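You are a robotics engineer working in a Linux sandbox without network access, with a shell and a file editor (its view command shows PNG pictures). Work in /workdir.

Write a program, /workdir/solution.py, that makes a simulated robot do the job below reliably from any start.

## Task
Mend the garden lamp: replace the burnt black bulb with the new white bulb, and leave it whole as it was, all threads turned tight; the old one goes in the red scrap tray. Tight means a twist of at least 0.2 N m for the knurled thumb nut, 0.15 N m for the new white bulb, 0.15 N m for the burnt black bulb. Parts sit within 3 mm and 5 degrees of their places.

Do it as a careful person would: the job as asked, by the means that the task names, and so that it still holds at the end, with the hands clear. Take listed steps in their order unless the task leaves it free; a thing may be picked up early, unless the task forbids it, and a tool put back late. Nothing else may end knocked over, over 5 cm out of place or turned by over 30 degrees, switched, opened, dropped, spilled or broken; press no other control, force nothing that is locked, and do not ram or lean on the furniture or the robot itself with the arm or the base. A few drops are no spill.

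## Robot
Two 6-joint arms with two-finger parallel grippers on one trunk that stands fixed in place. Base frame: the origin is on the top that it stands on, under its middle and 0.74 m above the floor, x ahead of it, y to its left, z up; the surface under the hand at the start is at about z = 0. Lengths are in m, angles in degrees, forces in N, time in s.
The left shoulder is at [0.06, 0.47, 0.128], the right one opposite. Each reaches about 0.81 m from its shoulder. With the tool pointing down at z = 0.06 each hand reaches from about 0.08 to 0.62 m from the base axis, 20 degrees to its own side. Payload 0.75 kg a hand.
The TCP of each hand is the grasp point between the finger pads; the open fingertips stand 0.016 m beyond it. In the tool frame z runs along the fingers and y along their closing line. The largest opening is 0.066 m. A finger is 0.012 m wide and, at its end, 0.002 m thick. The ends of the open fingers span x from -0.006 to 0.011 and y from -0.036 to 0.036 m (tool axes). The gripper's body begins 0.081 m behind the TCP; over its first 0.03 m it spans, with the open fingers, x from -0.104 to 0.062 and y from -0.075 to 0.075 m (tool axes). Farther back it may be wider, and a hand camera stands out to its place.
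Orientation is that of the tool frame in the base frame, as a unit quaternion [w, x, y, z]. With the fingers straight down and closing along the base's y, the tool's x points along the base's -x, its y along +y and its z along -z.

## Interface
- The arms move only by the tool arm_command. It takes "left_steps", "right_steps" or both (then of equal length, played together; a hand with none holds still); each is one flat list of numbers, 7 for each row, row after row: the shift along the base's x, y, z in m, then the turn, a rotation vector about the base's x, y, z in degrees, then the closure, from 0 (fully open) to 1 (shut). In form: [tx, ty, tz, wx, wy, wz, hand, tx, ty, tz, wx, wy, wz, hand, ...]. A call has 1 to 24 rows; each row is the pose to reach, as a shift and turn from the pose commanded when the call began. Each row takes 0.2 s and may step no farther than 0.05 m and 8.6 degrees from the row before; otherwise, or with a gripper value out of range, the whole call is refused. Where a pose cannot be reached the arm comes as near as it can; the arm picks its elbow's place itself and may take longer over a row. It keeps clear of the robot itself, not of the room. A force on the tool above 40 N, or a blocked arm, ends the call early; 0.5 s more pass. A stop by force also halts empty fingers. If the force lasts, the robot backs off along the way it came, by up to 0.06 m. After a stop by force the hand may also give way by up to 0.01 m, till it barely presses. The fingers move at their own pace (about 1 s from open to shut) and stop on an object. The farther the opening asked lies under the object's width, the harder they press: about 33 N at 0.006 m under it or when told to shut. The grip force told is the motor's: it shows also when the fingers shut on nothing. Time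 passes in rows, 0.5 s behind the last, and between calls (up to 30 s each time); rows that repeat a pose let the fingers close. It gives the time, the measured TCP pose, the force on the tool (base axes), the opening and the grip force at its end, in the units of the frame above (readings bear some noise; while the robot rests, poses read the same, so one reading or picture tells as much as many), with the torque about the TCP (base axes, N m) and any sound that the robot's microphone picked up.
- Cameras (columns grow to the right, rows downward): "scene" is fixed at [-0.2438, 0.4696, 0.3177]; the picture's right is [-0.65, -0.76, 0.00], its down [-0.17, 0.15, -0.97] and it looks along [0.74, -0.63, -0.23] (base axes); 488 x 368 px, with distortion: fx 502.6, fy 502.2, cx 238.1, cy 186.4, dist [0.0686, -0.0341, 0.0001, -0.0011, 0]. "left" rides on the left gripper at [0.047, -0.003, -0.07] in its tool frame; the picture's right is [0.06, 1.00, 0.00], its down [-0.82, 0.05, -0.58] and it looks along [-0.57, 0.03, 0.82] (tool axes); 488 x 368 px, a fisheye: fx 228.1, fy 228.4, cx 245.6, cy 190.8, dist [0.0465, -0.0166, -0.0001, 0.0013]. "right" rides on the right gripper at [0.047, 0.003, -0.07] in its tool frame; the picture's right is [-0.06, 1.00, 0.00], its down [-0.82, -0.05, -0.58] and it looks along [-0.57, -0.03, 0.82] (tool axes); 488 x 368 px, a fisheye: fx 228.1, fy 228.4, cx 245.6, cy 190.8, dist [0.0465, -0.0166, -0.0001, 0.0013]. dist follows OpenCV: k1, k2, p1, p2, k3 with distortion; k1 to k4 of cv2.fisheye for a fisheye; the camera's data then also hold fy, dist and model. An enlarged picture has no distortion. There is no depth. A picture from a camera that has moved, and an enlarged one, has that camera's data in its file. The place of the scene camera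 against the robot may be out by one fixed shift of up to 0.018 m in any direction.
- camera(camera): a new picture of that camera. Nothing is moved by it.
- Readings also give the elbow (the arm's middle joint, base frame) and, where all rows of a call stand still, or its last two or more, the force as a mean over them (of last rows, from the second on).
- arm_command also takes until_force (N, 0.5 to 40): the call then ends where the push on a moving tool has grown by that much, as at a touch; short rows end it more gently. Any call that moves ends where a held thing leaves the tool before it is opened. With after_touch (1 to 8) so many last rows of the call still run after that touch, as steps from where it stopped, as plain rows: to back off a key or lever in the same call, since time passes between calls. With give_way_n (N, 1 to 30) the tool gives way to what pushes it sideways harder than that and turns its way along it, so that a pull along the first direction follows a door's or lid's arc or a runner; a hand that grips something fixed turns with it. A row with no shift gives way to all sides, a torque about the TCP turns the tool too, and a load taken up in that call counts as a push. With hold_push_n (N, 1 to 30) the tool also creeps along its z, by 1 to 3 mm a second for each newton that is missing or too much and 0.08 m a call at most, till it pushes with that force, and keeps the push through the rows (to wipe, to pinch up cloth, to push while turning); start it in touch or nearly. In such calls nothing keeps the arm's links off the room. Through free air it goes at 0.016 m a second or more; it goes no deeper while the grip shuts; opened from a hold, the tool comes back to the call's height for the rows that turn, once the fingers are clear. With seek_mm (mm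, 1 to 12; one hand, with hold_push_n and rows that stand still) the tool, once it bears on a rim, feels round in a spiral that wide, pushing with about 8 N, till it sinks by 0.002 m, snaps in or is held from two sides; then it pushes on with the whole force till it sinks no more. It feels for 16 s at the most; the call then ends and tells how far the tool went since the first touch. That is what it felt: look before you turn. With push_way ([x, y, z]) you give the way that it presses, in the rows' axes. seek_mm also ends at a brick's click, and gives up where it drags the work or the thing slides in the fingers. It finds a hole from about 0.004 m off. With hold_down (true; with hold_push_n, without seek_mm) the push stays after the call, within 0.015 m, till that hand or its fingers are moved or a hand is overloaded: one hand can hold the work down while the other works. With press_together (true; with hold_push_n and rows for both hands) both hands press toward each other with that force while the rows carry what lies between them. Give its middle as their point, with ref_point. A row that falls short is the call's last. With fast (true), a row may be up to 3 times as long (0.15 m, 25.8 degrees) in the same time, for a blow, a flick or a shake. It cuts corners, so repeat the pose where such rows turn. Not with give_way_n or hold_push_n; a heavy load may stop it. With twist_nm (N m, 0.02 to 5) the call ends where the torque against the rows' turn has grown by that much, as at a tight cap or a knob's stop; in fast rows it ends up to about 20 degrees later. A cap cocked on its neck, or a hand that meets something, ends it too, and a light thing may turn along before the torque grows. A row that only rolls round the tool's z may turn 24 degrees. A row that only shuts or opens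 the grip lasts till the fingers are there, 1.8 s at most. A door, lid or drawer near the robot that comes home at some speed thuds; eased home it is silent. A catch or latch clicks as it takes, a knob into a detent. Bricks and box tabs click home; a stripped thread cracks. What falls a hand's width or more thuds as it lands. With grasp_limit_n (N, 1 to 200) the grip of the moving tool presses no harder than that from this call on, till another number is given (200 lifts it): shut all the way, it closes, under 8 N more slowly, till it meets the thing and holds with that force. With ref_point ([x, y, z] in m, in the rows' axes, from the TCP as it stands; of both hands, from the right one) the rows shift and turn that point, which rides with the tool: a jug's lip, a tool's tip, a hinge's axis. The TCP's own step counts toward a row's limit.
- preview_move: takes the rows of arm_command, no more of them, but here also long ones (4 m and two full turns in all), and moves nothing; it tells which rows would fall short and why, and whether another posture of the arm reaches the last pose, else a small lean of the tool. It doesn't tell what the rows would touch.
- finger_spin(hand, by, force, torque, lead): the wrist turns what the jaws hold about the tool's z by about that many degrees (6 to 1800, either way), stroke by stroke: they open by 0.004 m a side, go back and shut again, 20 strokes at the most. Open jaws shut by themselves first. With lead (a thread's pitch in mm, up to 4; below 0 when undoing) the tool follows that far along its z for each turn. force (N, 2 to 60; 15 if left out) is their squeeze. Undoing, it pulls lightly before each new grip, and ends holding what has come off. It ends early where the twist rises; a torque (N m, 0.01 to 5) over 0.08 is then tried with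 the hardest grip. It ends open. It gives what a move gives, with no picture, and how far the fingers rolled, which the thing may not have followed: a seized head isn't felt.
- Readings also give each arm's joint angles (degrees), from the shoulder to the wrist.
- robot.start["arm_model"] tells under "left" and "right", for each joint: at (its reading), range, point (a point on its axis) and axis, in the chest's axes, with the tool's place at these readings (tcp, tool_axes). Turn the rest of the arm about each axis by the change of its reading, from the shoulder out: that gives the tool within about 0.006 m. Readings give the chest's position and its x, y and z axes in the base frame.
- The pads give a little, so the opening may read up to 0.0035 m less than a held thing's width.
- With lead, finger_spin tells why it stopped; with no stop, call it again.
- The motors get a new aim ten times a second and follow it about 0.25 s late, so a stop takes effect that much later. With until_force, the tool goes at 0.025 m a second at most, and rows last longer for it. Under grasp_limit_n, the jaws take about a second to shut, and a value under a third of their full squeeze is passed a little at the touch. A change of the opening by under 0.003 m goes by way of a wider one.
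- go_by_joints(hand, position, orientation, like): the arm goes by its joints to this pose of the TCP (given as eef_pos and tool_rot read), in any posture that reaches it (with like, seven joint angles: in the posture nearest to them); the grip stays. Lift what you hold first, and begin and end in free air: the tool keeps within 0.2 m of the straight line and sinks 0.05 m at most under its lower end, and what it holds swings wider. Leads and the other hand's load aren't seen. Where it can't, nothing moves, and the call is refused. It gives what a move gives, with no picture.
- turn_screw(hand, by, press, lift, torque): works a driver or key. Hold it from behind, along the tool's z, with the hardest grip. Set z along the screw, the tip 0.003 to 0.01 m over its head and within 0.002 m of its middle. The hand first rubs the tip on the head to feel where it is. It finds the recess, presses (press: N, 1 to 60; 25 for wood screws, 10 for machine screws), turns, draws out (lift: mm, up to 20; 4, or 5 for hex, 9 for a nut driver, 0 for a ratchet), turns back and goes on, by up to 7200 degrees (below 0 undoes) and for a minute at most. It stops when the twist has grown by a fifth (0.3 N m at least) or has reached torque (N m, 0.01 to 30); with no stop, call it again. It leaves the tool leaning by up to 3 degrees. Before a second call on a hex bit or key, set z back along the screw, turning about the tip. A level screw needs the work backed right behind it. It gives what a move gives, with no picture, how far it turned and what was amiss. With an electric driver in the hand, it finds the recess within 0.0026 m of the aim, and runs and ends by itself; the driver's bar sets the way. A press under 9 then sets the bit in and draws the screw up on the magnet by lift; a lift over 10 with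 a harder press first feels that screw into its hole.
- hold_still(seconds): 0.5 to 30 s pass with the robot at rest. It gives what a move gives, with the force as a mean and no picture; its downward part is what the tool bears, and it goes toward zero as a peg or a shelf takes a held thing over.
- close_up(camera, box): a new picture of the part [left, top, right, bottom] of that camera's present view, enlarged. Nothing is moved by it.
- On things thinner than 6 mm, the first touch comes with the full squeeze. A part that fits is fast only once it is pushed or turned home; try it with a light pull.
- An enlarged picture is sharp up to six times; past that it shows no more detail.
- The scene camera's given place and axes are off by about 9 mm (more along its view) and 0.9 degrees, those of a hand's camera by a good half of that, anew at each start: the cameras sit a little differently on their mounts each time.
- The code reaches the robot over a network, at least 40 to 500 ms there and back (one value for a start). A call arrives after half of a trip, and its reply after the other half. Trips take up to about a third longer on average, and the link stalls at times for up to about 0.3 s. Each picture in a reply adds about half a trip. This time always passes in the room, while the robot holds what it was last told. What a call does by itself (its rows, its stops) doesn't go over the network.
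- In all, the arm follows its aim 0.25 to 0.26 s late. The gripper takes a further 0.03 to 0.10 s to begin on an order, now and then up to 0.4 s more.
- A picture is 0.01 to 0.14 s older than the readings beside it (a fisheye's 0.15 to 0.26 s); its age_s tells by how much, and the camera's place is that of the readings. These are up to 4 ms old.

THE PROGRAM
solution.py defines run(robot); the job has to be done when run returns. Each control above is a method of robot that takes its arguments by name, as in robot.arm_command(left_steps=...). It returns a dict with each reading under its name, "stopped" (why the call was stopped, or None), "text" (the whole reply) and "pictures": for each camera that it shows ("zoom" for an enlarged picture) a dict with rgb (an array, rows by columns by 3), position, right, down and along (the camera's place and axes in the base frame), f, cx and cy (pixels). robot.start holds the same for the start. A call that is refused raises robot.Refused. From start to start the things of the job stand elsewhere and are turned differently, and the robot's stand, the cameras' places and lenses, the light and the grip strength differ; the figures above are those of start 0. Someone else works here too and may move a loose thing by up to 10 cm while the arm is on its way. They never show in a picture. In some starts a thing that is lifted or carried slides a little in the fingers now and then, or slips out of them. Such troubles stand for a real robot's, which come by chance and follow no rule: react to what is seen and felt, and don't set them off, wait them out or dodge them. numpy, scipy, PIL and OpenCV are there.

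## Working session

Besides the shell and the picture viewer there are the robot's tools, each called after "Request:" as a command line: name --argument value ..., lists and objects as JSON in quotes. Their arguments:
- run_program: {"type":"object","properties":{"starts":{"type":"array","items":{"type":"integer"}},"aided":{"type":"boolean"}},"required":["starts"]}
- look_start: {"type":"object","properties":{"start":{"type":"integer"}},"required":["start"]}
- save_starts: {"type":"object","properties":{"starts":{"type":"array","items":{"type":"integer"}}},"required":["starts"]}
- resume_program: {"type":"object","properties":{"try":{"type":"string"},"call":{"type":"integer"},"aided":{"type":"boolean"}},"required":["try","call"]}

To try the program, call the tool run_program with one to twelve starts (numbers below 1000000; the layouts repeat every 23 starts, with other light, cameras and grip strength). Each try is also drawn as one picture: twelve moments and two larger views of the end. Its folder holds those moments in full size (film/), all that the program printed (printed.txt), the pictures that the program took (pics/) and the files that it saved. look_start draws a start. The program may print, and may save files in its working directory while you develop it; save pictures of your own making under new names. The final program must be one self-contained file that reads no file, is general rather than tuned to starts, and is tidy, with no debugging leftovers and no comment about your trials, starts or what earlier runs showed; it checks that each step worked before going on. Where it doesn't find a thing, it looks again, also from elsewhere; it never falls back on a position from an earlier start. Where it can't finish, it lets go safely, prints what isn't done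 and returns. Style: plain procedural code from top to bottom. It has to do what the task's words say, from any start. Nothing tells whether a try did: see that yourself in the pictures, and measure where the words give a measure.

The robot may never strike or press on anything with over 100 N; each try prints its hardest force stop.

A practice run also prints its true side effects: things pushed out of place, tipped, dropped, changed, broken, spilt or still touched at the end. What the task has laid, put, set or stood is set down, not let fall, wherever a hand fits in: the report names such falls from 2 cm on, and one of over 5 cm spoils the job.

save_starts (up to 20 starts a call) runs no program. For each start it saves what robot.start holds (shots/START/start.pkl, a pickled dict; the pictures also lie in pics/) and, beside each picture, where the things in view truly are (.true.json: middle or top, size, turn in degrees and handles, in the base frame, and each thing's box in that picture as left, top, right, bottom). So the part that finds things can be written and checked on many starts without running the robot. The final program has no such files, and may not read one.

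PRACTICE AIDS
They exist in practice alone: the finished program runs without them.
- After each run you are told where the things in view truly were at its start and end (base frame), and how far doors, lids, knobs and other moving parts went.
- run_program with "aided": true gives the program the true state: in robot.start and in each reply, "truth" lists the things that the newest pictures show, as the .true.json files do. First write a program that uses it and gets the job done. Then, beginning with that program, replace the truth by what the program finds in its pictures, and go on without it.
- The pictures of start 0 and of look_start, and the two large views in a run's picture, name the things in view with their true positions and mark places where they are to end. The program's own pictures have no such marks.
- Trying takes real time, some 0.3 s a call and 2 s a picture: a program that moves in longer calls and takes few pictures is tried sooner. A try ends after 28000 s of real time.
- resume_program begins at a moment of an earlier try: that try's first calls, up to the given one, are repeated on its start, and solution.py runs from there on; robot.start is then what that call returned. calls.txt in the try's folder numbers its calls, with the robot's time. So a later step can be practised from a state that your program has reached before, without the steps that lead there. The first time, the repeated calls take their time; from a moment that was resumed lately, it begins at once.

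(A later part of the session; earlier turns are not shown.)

```bash
cd /workdir; cat src/a_geom.py src/b_mesh.py src/c_parts.py src/d_fit.py
```

```text
from contextlib import suppress

import numpy as np
import cv2
from scipy import ndimage
from scipy.optimize import lsq_linear
from scipy.spatial.transform import Rotation


# ---------------------------------------------------------------- poses

def pose(p=(0, 0, 0), R=None):
    T = np.eye(4)
    T[:3, 3] = p
    if R is not None:
        T[:3, :3] = R
    return T


def rot(v):
    return Rotation.from_rotvec(np.array(v, float)).as_matrix()


def rotvec(R):
    return Rotation.from_matrix(np.array(R[:3, :3])).as_rotvec()


def rot_z(degrees):
    return rot([0, 0, np.radians(degrees)])


def inv(T):
    return pose(-T[:3, :3].T @ T[:3, 3], T[:3, :3].T)


def apply(T, P):
    return np.asarray(P, float) @ T[:3, :3].T + T[:3, 3]


def unit(v):
    v = np.asarray(v, float)
    return v / (np.linalg.norm(v, axis=-1, keepdims=True) + 1e-12)


def norm(v):
    return float(np.linalg.norm(v))


def wrap(degrees):
    return (degrees + 180.0) % 360.0 - 180.0


def heading(v):
    return float(np.degrees(np.arctan2(v[1], v[0])))


# ---------------------------------------------------------------- cameras

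def camera_pose(pic):
    axes = np.column_stack([pic['right'], pic['down'], pic['along']])
    return pose(pic['position'], Rotation.from_matrix(axes).as_matrix())


def project(pic, P):
    """Pixels of points given in the camera's frame."""
    x, y, z = np.moveaxis(P, -1, 0)
    r = np.hypot(x, y) + 1e-12
    if pic.get('model') == 'fisheye':
        k, t = pic['dist'], np.arctan2(r, z)
        t = np.minimum(t, 1.5)
        s = t * (1 + k[0] * t**2 + k[1] * t**4 + k[2] * t**6 + k[3] * t**8) / r
    else:
        s = 1 / np.maximum(z, 1e-3)
        if pic.get('model') == 'radial':
            k, t = pic['dist'], np.minimum(r * s, 1.0)
            s = s * (1 + k[0] * t**2 + k[1] * t**4)
    return np.stack([pic['cx'] + pic['f'] * x * s, pic['cy'] + pic.get('fy', pic['f']) * y * s], -1)


def sight(pic, uv):
    """Unit rays, in the camera's frame, through these pixels."""
    uv = np.asarray(uv, float)
    x, y = (uv[..., 0] - pic['cx']) / pic['f'], (uv[..., 1] - pic['cy']) / pic.get('fy', pic['f'])
    r = np.hypot(x, y) + 1e-12
    angles = np.linspace(0, 1.45, 300)
    rays = np.column_stack([np.sin(angles), 0 * angles, np.cos(angles)])
    t = np.interp(r, (project(pic, rays)[:, 0] - pic['cx']) / pic['f'], angles)
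    return np.stack([np.sin(t) * x / r, np.sin(t) * y / r, np.cos(t)], -1)


def sample(image, uv):
    """Colours at these (fractional) pixels; uv has the shape (a, b, 2)."""
    uv = uv.astype(np.float32)
    return cv2.remap(image, uv[..., 0], uv[..., 1], cv2.INTER_LINEAR, borderMode=cv2.BORDER_REPLICATE)


# ---------------------------------------------------------------- shapes

MAT, CAST, BRASS, BLACK, WHITE, GLASS, STEEL, RED, HIDDEN = range(9)
# For each material, the mix of red, green and blue in which it stands out.
TINT = np.array([[0, 0, 0], [0, -1, 1], [.6, 0, -.6], [-.33, -.33, -.33], [.3, 0, .3],
                 [.6, -.6, .6], [.6, -1, .6], [.6, -.6, 0], [0, 0, 0]], np.float32)


def solid(grid, material):
    """A closed surface from rings of points; each ring joins the next, the last the first."""
    m, n = grid.shape[:2]
    index = np.arange(m * n).reshape(m, n)
    beside, above = np.roll(index, -1, 1), np.roll(index, -1, 0)
    quads = np.stack([index, beside, np.roll(beside, -1, 0), above], -1).reshape(-1, 4)
    edges = np.concatenate([np.stack([index, beside, index, np.roll(index, 1, 0)], -1).reshape(-1, 4),
                            np.stack([above, index, index, np.roll(index, 1, 1)], -1).reshape(-1, 4)])
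    return {'points': grid.reshape(-1, 3), 'quads': quads, 'edges': edges, 'material': np.full(m * n, material)}


def joined(*meshes):
    first = np.cumsum([0] + [len(m['points']) for m in meshes])
    return {key: np.concatenate([m[key] + (f if key in ('quads', 'edges') else 0) for m, f in zip(meshes, first)])
            for key in meshes[0]}


def moved(T, mesh):
    return dict(mesh, points=apply(T, mesh['points']))


def lathe(profile, material, n=32, x=0.0, stretch=0.0, hollow=False):
    """A turned part from its (radius, height) outline in mm, drawn out along x by stretch."""
    if not hollow:
        profile = [(0.01, profile[0][1])] + list(profile) + [(0.01, profile[-1][1])]
    angle, shift = np.arange(n) * 2 * np.pi / n, 0.0
    if stretch:
        half = np.linspace(-np.pi / 2, np.pi / 2, n // 2 + 1)
        angle, shift = np.r_[half, half + np.pi], np.repeat([stretch, -stretch], len(half))
    rings = [np.column_stack([x + shift + r * np.cos(angle), r * np.sin(angle), z + 0 * angle]) for r, z in profile]
    return solid(np.array(rings) / 1000, material)


def loft(rings, material):
    """A solid through these cross-sections (mm), each counter-clockwise seen from the next."""
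    rings = np.array(rings, float)
    caps = [r.mean(0) + (r - r.mean(0)) * 1e-3 for r in (rings[0], rings[-1])]
    return solid(np.concatenate([[caps[0]], rings, [caps[1]]]) / 1000, material)


def slab(x0, x1, y0, y1, z0, z1, material):
    return loft([[(x0, y0, z), (x1, y0, z), (x1, y1, z), (x0, y1, z)] for z in (z0, z1)], material)


def wire(path, side, radius, material):
    """A round wire along a plane path (mm); side is the normal of that plane."""
    path = np.array(path, float)
    across = np.cross(unit(np.gradient(path, axis=0)), side)
    angle = np.arange(8)[:, None] * np.pi / 4
    return loft([p + radius * (np.cos(angle) * side + np.sin(angle) * a) for p, a in zip(path, across)], material)


def dome(radius, height, last=80, first=0):
    return [(radius * np.cos(a), height + radius * np.sin(a)) for a in np.radians(np.arange(first, last + 1, 10))]


def body_shape():
    return joined(lathe([(48.15, 2.8), (48.15, 18), (44.8, 21.4)], CAST, 26, stretch=39.9),
                  lathe([(36.5, 21), (41.4, 21), (41.4, 28), (36.5, 28)], CAST, hollow=True),
                  lathe([(36, 21), (36, 21.5)], HIDDEN),
                  lathe([(14.2, 21), (19, 21), (19, 47), (14.2, 47)], WHITE, hollow=True), lathe([(14, 21), (14, 46.8)], BLACK),
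                  *[lathe([(10.3, 21), (10.3, 28)], CAST, 12, x=x) for x in (-66, 66)],
                  *[lathe([(3, 28), (3, 42.3), (2, 43.5)], BRASS, 12, x=x) for x in (-66, 66)])


def guard_shape():
    bend = [(35.0, 4)] + [(35 * np.cos(a), 59.2 + 29.6 * np.sin(a)) for a in np.radians(np.linspace(0, 72, 7))]
    bars = [wire([(r * np.cos(a), r * np.sin(a), z) for r, z in bend], np.array([-np.sin(a), np.cos(a), 0]), 1.8, BLACK)
            for a in np.radians([45, 135, 225, 315])]
    hoop = [(35.2 + 1.54 * np.cos(a), 44.4 + 1.54 * np.sin(a)) for a in np.arange(6) * np.pi / 3]
    return joined(lathe([(29.3, 0), (40.66, 0), (40.66, 4.1), (29.3, 4.1)], BLACK, hollow=True),
                  slab(36, 76, -9.66, 9.66, 0, 4.1, BLACK), slab(-76, -36, -9.66, 9.66, 0, 4.1, BLACK),
                  lathe([(11.66, 83.2), (11.66, 97.3)], BLACK, 24), lathe(hoop, BLACK, 12, hollow=True), *bars)


def glass_shape():
    top = [(28.5 * np.cos(a)**0.93, 64 + 22 * np.sin(a)**0.93) for a in np.radians(np.arange(0, 86, 10))]
    return lathe([(34.8, 0), (34.8, 4.2), (28.5, 4.2)] + top, GLASS)


def bulb_shape(material, radius):
    neck = [(13, 24), (13.5, 28), (15.1, 34), (18.1, 40), (21.1, 45.7)]
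    return joined(lathe([(4, 0), (9, 3), (12, 6)], HIDDEN, 12), lathe([(12, 6), (13, 7.5), (13, 24)], STEEL, 24),
                  lathe(neck + dome(radius, 53.5, first=-10), material))


def nut_shape():
    return joined(lathe([(7.2, 0), (7.2, 6.1), (12.65, 6.1), (12.65, 15)], BRASS, 24), lathe([(3, 15), (3, 15.1)], BLACK, 12))


def tray_shape():
    def ring(x, y, z):
        corners = [(a * (x - 10), b * (y - 10), 90 * k) for k, (a, b) in enumerate([(1, 1), (-1, 1), (-1, -1), (1, -1)])]
        return [(cx + 10 * np.cos(t), cy + 10 * np.sin(t), z) for cx, cy, first in corners for t in np.radians(first + np.arange(0, 91, 30))]
    return loft([ring(61, 71, 0), ring(65, 75, 30)], RED)


def finger_shape(gap):
    """Both fingers in the tool's frame."""
    y = gap * 500
    rings = [[(-20, y + 5.1, -34), (17, y + 5.1, -34), (18.3, y + 23.3, -34), (-21.1, y + 23.3, -34)],
             [(-1.8, y, 16), (8.2, y, 16), (8.2, y + 1.5, 16), (-1.8, y + 1.5, 16)]]
    return joined(loft(rings, BLACK), loft([[(a, -b, c) for a, b, c in ring[::-1]] for ring in rings], BLACK),
                  slab(-25, 25, y + 2, y + 30, -65, -28, HIDDEN), slab(-25, 25, -y - 30, -y - 2, -65, -28, HIDDEN))


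def recoloured(mesh, material):
    return dict(mesh, material=np.full_like(mesh['material'], material))


# What is known of each kind of thing; heights count from its foot.
#   colour, size, middle   how it shows from afar: material, width and height of the patch
#   period                 the turn after which it looks the same, 0 if it is round
#   discs                  the room it takes: x, radius and top of upright cylinders
#   grip, pad              the height at which it is held, and that point in the tool's frame
#   width, opening, force  the fingers' gap on it and round it, and their squeeze when carrying it
#   seat, rest, entry      height of its foot over the lamp's: fixed, lying loose, and just touching on the way down
#   pitch, tight           its thread, and the twist to which it is tightened
NUT = dict(shape=nut_shape(), colour=BRASS, size=0.025, middle=0.012, period=0, discs=[(0, 0.013, 0.015)],
           grip=0.0105, pad=(0.0015, 0, 0.0095), slack=(0.0018, 0.0018, 0.0025), width=0.0258, opening=0.036, force=30,
           seat=0.033, rest=0.0387, entry=0.0435, pitch=0.001,
           spin=10, spare=0.0005, wring=50, tight=0.23, sweep=42, pace=23.5, extra=2)
BULB = dict(size=0.045, middle=0.05, period=0, discs=[(0, 0.023, 0.076)],
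            grip=0.0535, pad=(0.001, 0, 0.005), slack=(0.0018, 0.0018, 0.0035), width=0.0425, opening=0.058, force=16,
            seat=0.021, rest=0.03, entry=0.047, pitch=0.0036,
            spin=15, spare=0.0024, wring=19, tight=0.18, sweep=94, pace=6, extra=0)
PARTS = {
    'body': dict(shape=body_shape(), colour=CAST, size=0.12, middle=0.02, period=180,
                 discs=[(-0.04, 0.049, 0.028), (0.04, 0.049, 0.028), (0, 0.061, 0.028), (0, 0.02, 0.047),
                        (-0.066, 0.005, 0.044), (0.066, 0.005, 0.044)]),
    'tray': dict(shape=tray_shape(), colour=RED, size=0.14, middle=0.02, period=180, discs=[(0, 0.095, 0.03)]),
    'guard': dict(shape=guard_shape(), colour=BLACK, size=0.09, middle=0.035, period=180,
                  discs=[(0, 0.037, 0.085), (0, 0.02, 0.097), (-0.06, 0.018, 0.004), (0.06, 0.018, 0.004)],
                  grip=0.0865, pad=(0.003, 0, 0.011), slack=(0.0015, 0.0018, 0.0025), width=0.0236, opening=0.036, force=33,
                  seat=0.029, rest=0.029, entry=0.0435, clear=0.11),
    'glass': dict(shape=glass_shape(), colour=GLASS, size=0.065, middle=0.04, period=0, discs=[(0, 0.034, 0.087)],
                  grip=0.048, pad=(0.002, 0, 0.01), slack=(0.002, 0.0018, 0.004), width=0.0565, opening=0.066, force=18,
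                  seat=0.021, rest=0.021, entry=0.029, clear=0.099),
    'nut a': dict(NUT, x=0.066), 'nut b': dict(NUT, x=-0.066),
    'old bulb': dict(BULB, shape=bulb_shape(BLACK, 22.5), colour=BLACK),
    'new bulb': dict(BULB, shape=bulb_shape(WHITE, 22.8), colour=WHITE)}

# A bulb that has fallen over counts as a thing of its own, with its foot under the globe and its x toward the cap.
LYING = pose((0.0523, 0, 0.0116), rot((0, np.radians(-78), 0)))
PARTS.update({'fallen ' + name: dict({key: PARTS[name][key] for key in ('colour', 'size', 'pad', 'slack', 'width', 'opening', 'force')},
                                     shape=moved(LYING, PARTS[name]['shape']), middle=0.023, period=360, grip=0.0227,
                                     discs=[(0, 0.023, 0.046), (0.038, 0.016, 0.03)])
              for name in ('old bulb', 'new bulb')})


def on_lamp(name, level):
    """Pose of a part in the lamp's frame with its foot at one of its named heights."""
    return pose((PARTS[name].get('x', 0), 0, PARTS[name][level]))


# ---------------------------------------------------------------- fitting shapes to a picture

def facets(mesh):
    corners = mesh['points'][mesh['quads']]
    normal = np.cross(corners[:, 2] - corners[:, 0], corners[:, 3] - corners[:, 1])
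    return corners, normal, np.einsum('ij,ij->i', normal, corners[:, 0]) < 0


def first_hit(mesh, rays):
    """Distance and material of the first facet along each ray from the camera."""
    corners, normal, front = facets(mesh)
    keep = front & (np.linalg.norm(normal, axis=1) > 1e-9)
    corners, normal, material = corners[keep], normal[keep], mesh['material'][keep]
    distance, found = np.full(len(rays), 9.0), np.full(len(rays), MAT)
    inside = np.ones((len(rays), len(corners)), bool)
    for k in range(4):
        inside &= rays.astype(np.float32) @ unit(np.cross(corners[:, k - 1], corners[:, k])).T.astype(np.float32) <= 0
    ray, facet = np.nonzero(inside)
    far = np.einsum('ij,ij->i', normal[facet], corners[facet, 0]) / np.einsum('ij,ij->i', normal[facet], rays[ray])
    order = np.argsort(-far)
    distance[ray[order]], found[ray[order]] = far[order], material[facet[order]]
    return distance, found


def outline(pic, mesh, T, others, spacing=2.5):
    """Visible outline points of a mesh at the pose T in the camera's frame, among other meshes."""
    seen = moved(T, mesh)
    front = facets(seen)[2]
    edges = mesh['edges']
    edges = edges[(front[edges[:, 2]] != front[edges[:, 3]]) & (mesh['material'][edges[:, 2]] != HIDDEN)]
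    a, b = seen['points'][edges[:, 0]], seen['points'][edges[:, 1]]
    length = np.minimum(np.linalg.norm(project(pic, a) - project(pic, b), axis=1), 400)
    total = np.cumsum(length)
    at = np.arange(spacing / 2, total[-1], spacing)
    which = np.searchsorted(total, at)
    t = (1 - (total[which] - at) / length[which])[:, None]
    edges, a, b = edges[which], a[which], b[which]
    P = a + t * (b - a)
    out = unit(np.cross(a, b)) * np.where(front[edges[:, 2]], 1, -1)[:, None]
    far = np.linalg.norm(P, axis=1)
    scene = joined(seen, *others)
    distance, behind = first_hit(scene, unit(unit(P) + out * 0.8 / pic['f']))
    inner, own = first_hit(scene, unit(unit(P) - out * 0.8 / pic['f']))
    material = mesh['material'][edges[:, 2]]
    uv = project(pic, P)
    h, w = pic['rgb'].shape[:2]
    ok = (distance > far - 0.0012) & (behind != material) & (behind != HIDDEN)
    ok &= (own == material) & (inner > far - 0.008)
    ok &= (uv[:, 0] > 4) & (uv[:, 0] < w - 5) & (uv[:, 1] > 4) & (uv[:, 1] < h - 5) & (P[:, 2] > 0.55 * far)
    along = unit(project(pic, P + 1e-4 * unit(b - a)) - uv)
    normal = np.column_stack([along[:, 1], -along[:, 0]])
    normal *= np.sign(np.sum(normal * (project(pic, P + 1e-4 * out) - uv), axis=1))[:, None]
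    tint = TINT[material] - np.where((material == GLASS)[:, None], 0, TINT[behind])
    return {'P': apply(inv(T), P[ok]), 'uv': uv[ok], 'normal': normal[ok], 'tint': tint[ok],
            'material': material[ok], 'edge': edges[ok, :2], 't': t[ok]}


def edge_strength(pic, line, reach):
    """How strongly the expected colour step shows along each normal, in half-pixel steps."""
    image = pic.setdefault('float', pic['rgb'].astype(np.float32))
    steps = np.arange(-reach - 1.5, reach + 1.6, 0.5)
    normal = line['normal'][:, None]
    uv = line['uv'][:, None] + steps[None, :, None] * normal
    along = normal[..., ::-1] * [1, -1]
    colour = sum(sample(image, uv + k * along) for k in (-1, 0, 1)) / 3
    value = ndimage.gaussian_filter1d(np.einsum('ijk,ik->ij', colour, line['tint']), 1.0, axis=1)
    return steps[2:-2], value[:, :-4] - value[:, 4:]


def edge_peaks(pic, line, reach):
    """Offsets of the colour steps along each normal, and a weight from 0 to 1 for each."""
    steps, e = edge_strength(pic, line, reach)
    left, mid, right = e[:, :-2], e[:, 1:-1], e[:, 2:]
    peak = (mid > left) & (mid >= right) & (mid > 0)
    offset = steps[1:-1] + 0.25 * (right - left) / np.maximum(2 * mid - left - right, 1e-6) * peak
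    weight = peak * mid**2 / (mid**2 + 6.0**2) * mid / (0.5 * mid + 0.5 * mid.max(1, keepdims=True) + 1e-6)
    return offset, weight


def nudged(T, step):
    return T @ pose(step[3:], rot(step[:3]))


def jacobian(pic, T, line):
    base = project(pic, apply(T, line['P']))
    columns = [project(pic, apply(nudged(T, 1e-5 * e), line['P'])) - base for e in np.eye(6)]
    return np.einsum('kij,ij->ik', np.array(columns), line['normal']) / 1e-5


def fit(pic, mesh, T, others, sigma, widths=(6, 3, 1.5, 0.8), prior=None):
    """Pose of a mesh in the camera's frame that lays its outline on the picture's edges.

    sigma tells how far it may lie from the prior: three turns (degrees) and three shifts (mm) in its own axes.
    Gives the pose, the share of the outline that was found, that share with each material counting alike (even),
    the number of outline points and the pose's information."""
    prior = T if prior is None else prior
    stiffness = 1 / np.r_[np.radians(sigma[:3]), np.array(sigma[3:]) / 1000]**2
    for width in widths:
        line = outline(pic, mesh, T, others)
        count = len(line['P'])
        if count < 12:
            return {'T': T, 'share': 0.0, 'even': 0.0, 'count': count}
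        offset, weight = edge_peaks(pic, line, 2.5 * width + 2)
        J = jacobian(pic, T, line)
        away = inv(prior) @ T
        away = np.r_[rotvec(away), away[:3, :3].T @ away[:3, 3]]
        step = np.zeros(6)
        for _ in range(8):
            near = weight * np.exp(-0.5 * ((offset - (J @ step)[:, None]) / width)**2)
            total = near.sum(1)
            aim = (near * offset).sum(1) / (total + 1e-9)
            trust = total / (total + 0.25) / (4 * width**2)
            info = J.T @ (J * trust[:, None])
            step = np.linalg.solve(info + np.diag(stiffness), J.T @ (trust * aim) - stiffness * away)
        T = nudged(T, step)
    found = ((weight > 0.3) & (np.abs(offset - (J @ step)[:, None]) < 1.2)).any(1)
    shares = [found[line['material'] == m].mean() for m in np.flatnonzero(np.bincount(line['material']) > 5)]
    return {'T': T, 'share': found.mean(), 'even': np.mean(shares + [found.mean()]), 'count': count, 'info': info}


def best_fit(fits, measure='share'):
    return max(fits, key=lambda found: found[measure] * found['count'] / (found['count'] + 10))


def slide(pic, mesh, T, others, reach):
    """Shifts a mesh across the view by up to reach pixels to where its outline matches best. Gives that match and the pose."""
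    line = outline(pic, mesh, T, others, 4.0)
    if len(line['P']) < 12:
        return 0.0, T
    centre = apply(T, line['P'].mean(0))
    u = unit(np.cross([0, 1, 0], centre))
    v = unit(np.cross(centre, u))
    grid = np.arange(-reach, reach + 0.1, 2.0) / pic['f']
    turns = np.array([a * u + b * v for a in grid for b in grid])
    P = apply(T, line['P'])
    uv = project(pic, P[None] + np.cross(turns[:, None], P[None]))
    soft = pic.setdefault('soft', cv2.GaussianBlur(pic['rgb'].astype(np.float32), (0, 0), 1.2))
    change = sample(soft, uv - 2 * line['normal']) - sample(soft, uv + 2 * line['normal'])
    score = np.tanh(np.einsum('ijk,jk->ij', change, line['tint']) / 15).mean(1)
    return score.max(), pose(np.cross(turns[np.argmax(score)], centre)) @ T


def colours(pic):
    """For each material the pixels that have its colour, judged against the green of the mat."""
    r, g, b = np.moveaxis(cv2.GaussianBlur(pic['rgb'].astype(np.float32), (0, 0), 1.0) + 1, -1, 0)
    green = (g > 1.07 * r) & (g > 1.12 * b) & (g > 50)
    red, blue, light = [v / (np.median(v[green]) if green.sum() > 500 else usual)
                        for v, usual in ((r / g, 0.85), (b / g, 0.81), (g, 125))]
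    mat = (abs(red - 1) < 0.07) & (abs(blue - 1) < 0.07) & (light > 0.4)
    cast = (blue > 1.18) & (blue > 1.1 * red) & (light > 0.35) & (light < 1.3)
    grey = (red > 1.08) & (red < 1.5) & (blue > 1.05) & ~cast
    return {MAT: mat, CAST: cast, BRASS: (red > 1.35) & (red < 2.1) & (blue < 0.75) & (light > 0.4),
            RED: (red > 1.9) & (blue > 0.85), WHITE: grey & (light > 1.05),
            BLACK: (light < 0.35) | grey & (light < 0.8), GLASS: ~mat & (blue > 1) & (light > 0.8)}
```

```bash
cd /workdir; cat src/e_kin.py src/f_move.py
```

```text
# ---------------------------------------------------------------- the arm's kinematics

def spin(axis, degrees):
    x, y, z = axis
    K = np.array([[0, -z, y], [z, 0, -x], [-y, x, 0]])
    return np.eye(3) + np.sin(np.radians(degrees)) * K + (1 - np.cos(np.radians(degrees))) * K @ K


def chain(arm, q):
    """Tool pose at these joint angles, and its twist (shift, turn) for one degree of each joint."""
    T, points, axes = pose(arm['chest']), [], []
    for point, axis, angle in zip(arm['point'], arm['axis'], q - arm['at']):
        points.append(apply(T, point))
        axes.append(T[:3, :3] @ axis)
        R = spin(axis, angle)
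        T = T @ pose(point - R @ point, R)
    T = T @ arm['tool']
    return T, np.radians(np.vstack([np.cross(axes, T[:3, 3] - points).T, np.transpose(axes)]))


def twist(A, B):
    """Shift and turn, in the base's axes, that lead from pose A to pose B."""
    return np.r_[B[:3, 3] - A[:3, 3], rotvec(B[:3, :3] @ A[:3, :3].T)]


def solve(arm, T, q):
    """Joint angles near q that put the tool at T, or None."""
    q = np.array(q, float)
    for _ in range(30):
        now, J = chain(arm, q)
        error = twist(now, T)
        if norm(error) < 2e-5:
            return q
        step = np.linalg.solve(J.T @ J + 1e-8 * np.eye(len(q)), J.T @ error)
        q += step * min(1, 25 / np.abs(step).max())
    return None


def make_arm(start, hand):
    """The arm's model, with its last joint counted clockwise about the tool's z."""
    model = start['arm_model'][hand]
    joints = [i for i, axis in enumerate(model['axis']) if any(axis)]
    axes = Rotation.from_matrix(np.transpose(model['tool_axes'])).as_matrix()
    sign = np.r_[np.ones(5), np.sign(axes[:, 2] @ model['axis'][joints[5]])]
    return {'hand': hand, 'joints': joints, 'sign': sign, 'chest': np.array(start['chest position']),
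            'point': np.array(model['point'])[joints], 'axis': unit(model['axis'])[joints] * sign[:, None],
            'at': np.array(model['at'])[joints] * sign, 'range': np.sort(np.array(model['range'])[joints] * sign[:, None]),
            'tool': pose(model['tcp'], axes)}


def read_pose(reply, hand):
    w, x, y, z = reply[hand + '_tool_rot']
    return pose(reply[hand + '_eef_pos'], Rotation.from_quat([x, y, z, w]).as_matrix())


def upright(yaw, lean=0.0):
    """Tool axes: fingers down, the tool's -x at this heading, the fingertips leaning out that way by lean."""
    return rot_z(yaw) @ spin((0, 1, 0), -lean) @ np.diag([-1.0, 1, -1])


def stretch(arm, T):
    """How much farther the wrist could get from the shoulder than it is with the tool at T."""
    shoulder, elbow, wrist = arm['point'][[1, 2, 4]]
    centre = apply(T, apply(inv(arm['tool']), wrist))
    return norm(elbow - shoulder) + norm(wrist - elbow) - norm(centre - shoulder - arm['chest'])


def bearing(arm, p):
    return heading(np.asarray(p) - arm['point'][1])


def joints_for(arm, T):
    """Joint readings, elbow up, at which the tool truly lies at T; None if it is out of reach."""
    if stretch(arm, T) < 0.002:
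        return None
    azimuth = bearing(arm, T[:3, 3] - 0.2 * T[:3, 2])
    roll = wrap(heading(T[:3, 1]) - 90 - azimuth)
    q = solve(arm, T, [azimuth * arm['axis'][0, 2], 15, 80, 0, 80, -roll])
    if q is None:
        return None
    q = wrap(q - arm['offset'])
    inside = (q > arm['range'][:, 0] + 2).all() and (q < arm['range'][:, 1] - 2).all()
    return q if inside and q[4] > 15 else None


def raised(T, height):
    return pose((0, 0, height)) @ T


def reachable(arm, T, most=35):
    """The pose T, leaned outward about the TCP as far as it takes to be within reach; None if that is too far."""
    axis = rot_z(bearing(arm, T[:3, 3]))[:, 1]
    for lean in np.arange(0, most + 1, 1.0):
        L = pose(T[:3, 3], spin(axis, -lean) @ T[:3, :3])
        if stretch(arm, L) > 0.006:
            return L if joints_for(arm, L) is not None else None
    return None


# ---------------------------------------------------------------- moving

PLAY = np.array([0.1, 0.75, 0.33, 0.15, 0.22, 0.17])     # degrees that each joint lags behind its command
UNLOADED = np.array([True, False, False, True, False, True])     # joints that bear next to no weight
FULL_GAP = 0.066


class Trouble(Exception):
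    """A step that could not be done."""


def leaned(arm, T):
    """The pose T, leaned into the arm's reach if need be."""
    T = T if stretch(arm, T) > 0.003 else reachable(arm, T)
    if T is None:
        raise Trouble('a pose is out of the reach of the %s arm' % arm['hand'])
    return T


def tool(arm):
    return chain(arm, arm['q'] + arm['offset'])[0]


def set_reading(arm, T):
    q = solve(arm, T, arm['q'])
    if q is not None:
        arm['q'] = q


def set_aim(arm, T):
    """Notes the pose that the arm is commanded to, and the joint angles for it."""
    q = solve(arm, T, arm['q'])
    arm['aim'], arm['command'] = T, arm['q'].copy() if q is None else q


def take_readings(job, reply):
    for hand, arm in job['arms'].items():
        if hand + '_eef_pos' in reply:
            arm['q'] = np.array(reply[hand + '_joint angles'])[arm['joints']] * arm['sign']
            set_reading(arm, read_pose(reply, hand))
            arm.update(gap=reply[hand + '_finger_gap'], squeeze=reply[hand + '_grasp_force'],
                       torque=np.array(reply[hand + '_torque']))


def call(job, name, **arguments):
    """Runs one control of the robot and takes in its readings."""
    reply = getattr(job['robot'], name)(**arguments)
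    take_readings(job, reply)
    return reply


def command_joints(job, arm, q):
    """Sends the arm to these joint angles; after that the commanded pose is known exactly."""
    T, like = chain(arm, q)[0], np.zeros(7)
    like[arm['joints']] = q * arm['sign']
    x, y, z, w = Rotation.from_matrix(T[:3, :3]).as_quat()
    call(job, 'go_by_joints', hand=arm['hand'], position=T[:3, 3].tolist(), orientation=[w, x, y, z], like=like.tolist())
    set_aim(arm, T)


def play_rows(job, arm, rows, **options):
    """Plays rows and keeps track of the commanded pose. Tells whether all of them ran."""
    reply = call(job, 'arm_command', **{arm['hand'] + '_steps': [float(v) for row in rows for v in row]}, **options)
    last, read = np.array(rows[-1], float), chain(arm, arm['q'])[0]
    aim = pose(arm['aim'][:3, 3] + last[:3], rot(np.radians(last[3:6])) @ arm['aim'][:3, :3])
    short = twist(read, aim)
    arm['stop'] = reply['stopped'] or ('fell short' if norm(short[:3]) > 0.04 or norm(short[3:]) > 0.15 else '')
    if arm['stop'] or 'out of reach' in reply['text']:
        set_aim(arm, read)
        arm['sag'] = np.clip(arm['sag'], -2 * PLAY, 2 * PLAY)
        with suppress(job['robot'].Refused):
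            command_joints(job, arm, arm['q'] + arm['sag'])
    else:
        set_aim(arm, aim)
    return not arm['stop']


def jump(job, arm, q):
    """Goes through free air by the joints, and notes how far they sag."""
    before = arm['q'].copy()
    command_joints(job, arm, q)
    arm['sag'] = np.where(UNLOADED, 0, arm['command'] - arm['q'] - np.sign(arm['q'] - before) * PLAY)


def lead_of(arm):
    """How far each joint's command lies beyond the one that would just bear the arm where it is."""
    return np.clip(arm['command'] - arm['q'] - arm['sag'], -2.5 * PLAY, 2.5 * PLAY)


def follow(job, arm, path, **options):
    """Plays a path of joint angles, leading each joint by its play. Tells whether it ran to the end."""
    for first in range(0, len(path), 21):
        before = anchor = arm['q'].copy()
        lead = lead_of(arm)
        sag, last, rows = arm['command'] - before - lead, arm['aim'], []
        for q in path[first:first + 21]:
            way, moving = np.sign(q - anchor), np.abs(q - anchor) > 0.03
            lead, anchor = np.where(moving, way * np.maximum(PLAY, way * lead), lead), np.where(moving, q, anchor)
            aim = chain(arm, q + lead + sag)[0]
            step = twist(last, aim)
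            parts = int(max(norm(step[:3]) / 0.049, norm(step[3:]) / np.radians(8.5))) + 1
            for k in range(1, parts + 1):
                row = twist(arm['aim'], pose(last[:3, 3] + step[:3] * k / parts, rot(step[3:] * k / parts) @ last[:3, :3]))
                rows.append([*row[:3], *np.degrees(row[3:]), arm['closure']])
            last = aim
        if not play_rows(job, arm, rows[:24], **options):
            return False
        job['log'](arm, before, q)
        went = ((arm['q'] - before) * np.sign(lead) > 0.08) & ~UNLOADED
        arm['sag'] = np.where(went, arm['command'] - arm['q'] - np.sign(lead) * PLAY, arm['sag'])
    return True


def straight_way(arm, A, B, pace):
    """Tool poses, one a row, on the straight line from A to B, each with joint angles near those for it."""
    start, goal = (arm['q'] if A is None else joints_for(arm, A)), joints_for(arm, B)
    if start is None or goal is None:
        raise Trouble('a pose is out of the reach of the %s arm' % arm['hand'])
    A = tool(arm) if A is None else A
    turn = max(abs(goal[5] - start[5]), np.degrees(norm(twist(A, B)[3:])))
    count = int(1.25 * max(norm(B[:3, 3] - A[:3, 3]) / pace, turn / 7.5)) + 1
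    for s in np.arange(1, count + 1) / count:
        s -= 0.25 * np.sin(2 * np.pi * s) / (2 * np.pi)
        q = start + s * (goal - start) + arm['offset']
        yield pose(A[:3, 3] + s * (B[:3, 3] - A[:3, 3]), chain(arm, q)[0][:3, :3]), q


def move(job, arm, T, pace=0.03):
    """Takes the tool along a straight line to the true pose T."""
    path = []
    for between, near in straight_way(arm, None, T, pace):
        q = solve(arm, between, near) if stretch(arm, between) > 0.002 else None
        path.append((near if q is None else q) - arm['offset'])
    if not follow(job, arm, path):
        raise Trouble('the %s arm was stopped on its way' % arm['hand'])


def lower(job, arm, T, point, stride=0.003, across=None, steer=True):
    """Sinks step by step until a point that rides with the tool is as low as the pose T would put it.

    The joints that carry the arm never turn back on the way, which keeps them from sticking and jumping.
    With across, it goes on trimming until the point is that near its place. False if the way is blocked."""
    behind, trims, point = 0.0, 0, np.array(point, float)
    weight = 1 / np.array([0.0003, 0.0003, 0.0006, np.radians(1.2), np.radians(1.2), np.radians(0.4)])
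    for _ in range(40):
        here, J = chain(arm, arm['q'] + arm['offset'])
        J[:3] += np.cross(J[3:].T, here[:3, :3] @ point).T
        error = np.r_[apply(T, point) - apply(here, point), twist(here, T)[3:]]
        job['trace'](arm, error)
        if norm(error[:2]) > 0.03 or norm(error[3:]) > 0.5:
            raise Trouble('the %s hand is not over its goal' % arm['hand'])
        if error[2] > -0.0007:
            trims += 1
            if across is None or norm(error[:2]) < across or trims > 5 or error[2] > 0.0015:
                return True
        patience = 0.007 if steer or error[2] < -0.01 else 0.003
        error[2] = -np.clip(-error[2], 0, max(stride, -0.4 * error[2] if steer else 0))
        if not steer:
            error[[0, 1, 3, 4, 5]] = 0
        down = np.linalg.lstsq(J, [0, 0, -0.001, 0, 0, 0], rcond=None)[0]
        way = np.where(UNLOADED, 0, np.sign(np.where(np.abs(down) > 0.02, down, lead_of(arm))))
        A = np.vstack([J * weight[:, None], np.diag([1, 0.3, 0.3, 1, 0.3, 0.3])])
        step = lsq_linear(A, np.r_[error * weight, np.zeros(6)], (np.where(way > 0, 0, -9.0), np.where(way < 0, 0, 9.0))).x
        step[UNLOADED & (np.abs(step) < [0.035, 0, 0, 0.3, 0, 0.3])] = 0
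        count = 2 + int(-error[2] / 0.004)
        if not follow(job, arm, [arm['q'] + step * k / count for k in range(1, count + 1)]):
            return False
        sunk = apply(here, point)[2] - apply(tool(arm), point)[2]
        behind = max(0.0, 0.8 * behind - (J @ step)[2] - sunk)
        if behind > patience:
            break
    return False


def steady(job, arm, T):
    """Puts the command in the middle of the joints' play, drawn toward T, so that the hand does not creep off as it works."""
    here, J = chain(arm, arm['q'] + arm['offset'])
    pull = twist(here, T) * (1, 1, 1, 1, 1, 0)
    pull[2] += np.sign(pull[2]) * np.clip(2 * (abs(pull[2]) - 0.0015), 0, 0.004)
    row = twist(arm['aim'], chain(arm, arm['q'] + arm['sag'] + np.linalg.solve(J, pull))[0])
    if 0.0012 < norm(row[:3]) < 0.045 and norm(row[3:]) < 0.14:
        play_rows(job, arm, [[*row[:3], *np.degrees(row[3:]), arm['closure']]])


def closure_for(gap):
    return float(np.clip(1 - gap / FULL_GAP, 0, 1))


def roll_rows(arm, plan):
    """Rows that only roll the wrist and work the grip, from pairs of the last joint's angle and a closure."""
    rows, now = [], arm['command'][5]
    for angle, closure in plan:
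        parts = int(abs(angle - now) / 23.8) + 1
        for k in range(1, parts + 1):
            rows.append([0, 0, 0, *(arm['aim'][:3, 2] * (now + (angle - now) * k / parts - arm['command'][5])), closure])
        now, arm['closure'] = angle, closure
    return rows


def set_gap(job, arm, gap):
    """Asks the fingers for this opening; on a wider thing they press the harder the narrower it is."""
    if abs(closure_for(gap) - arm['closure']) > 0.001:
        play_rows(job, arm, roll_rows(arm, [(arm['command'][5], closure_for(gap))]))
```

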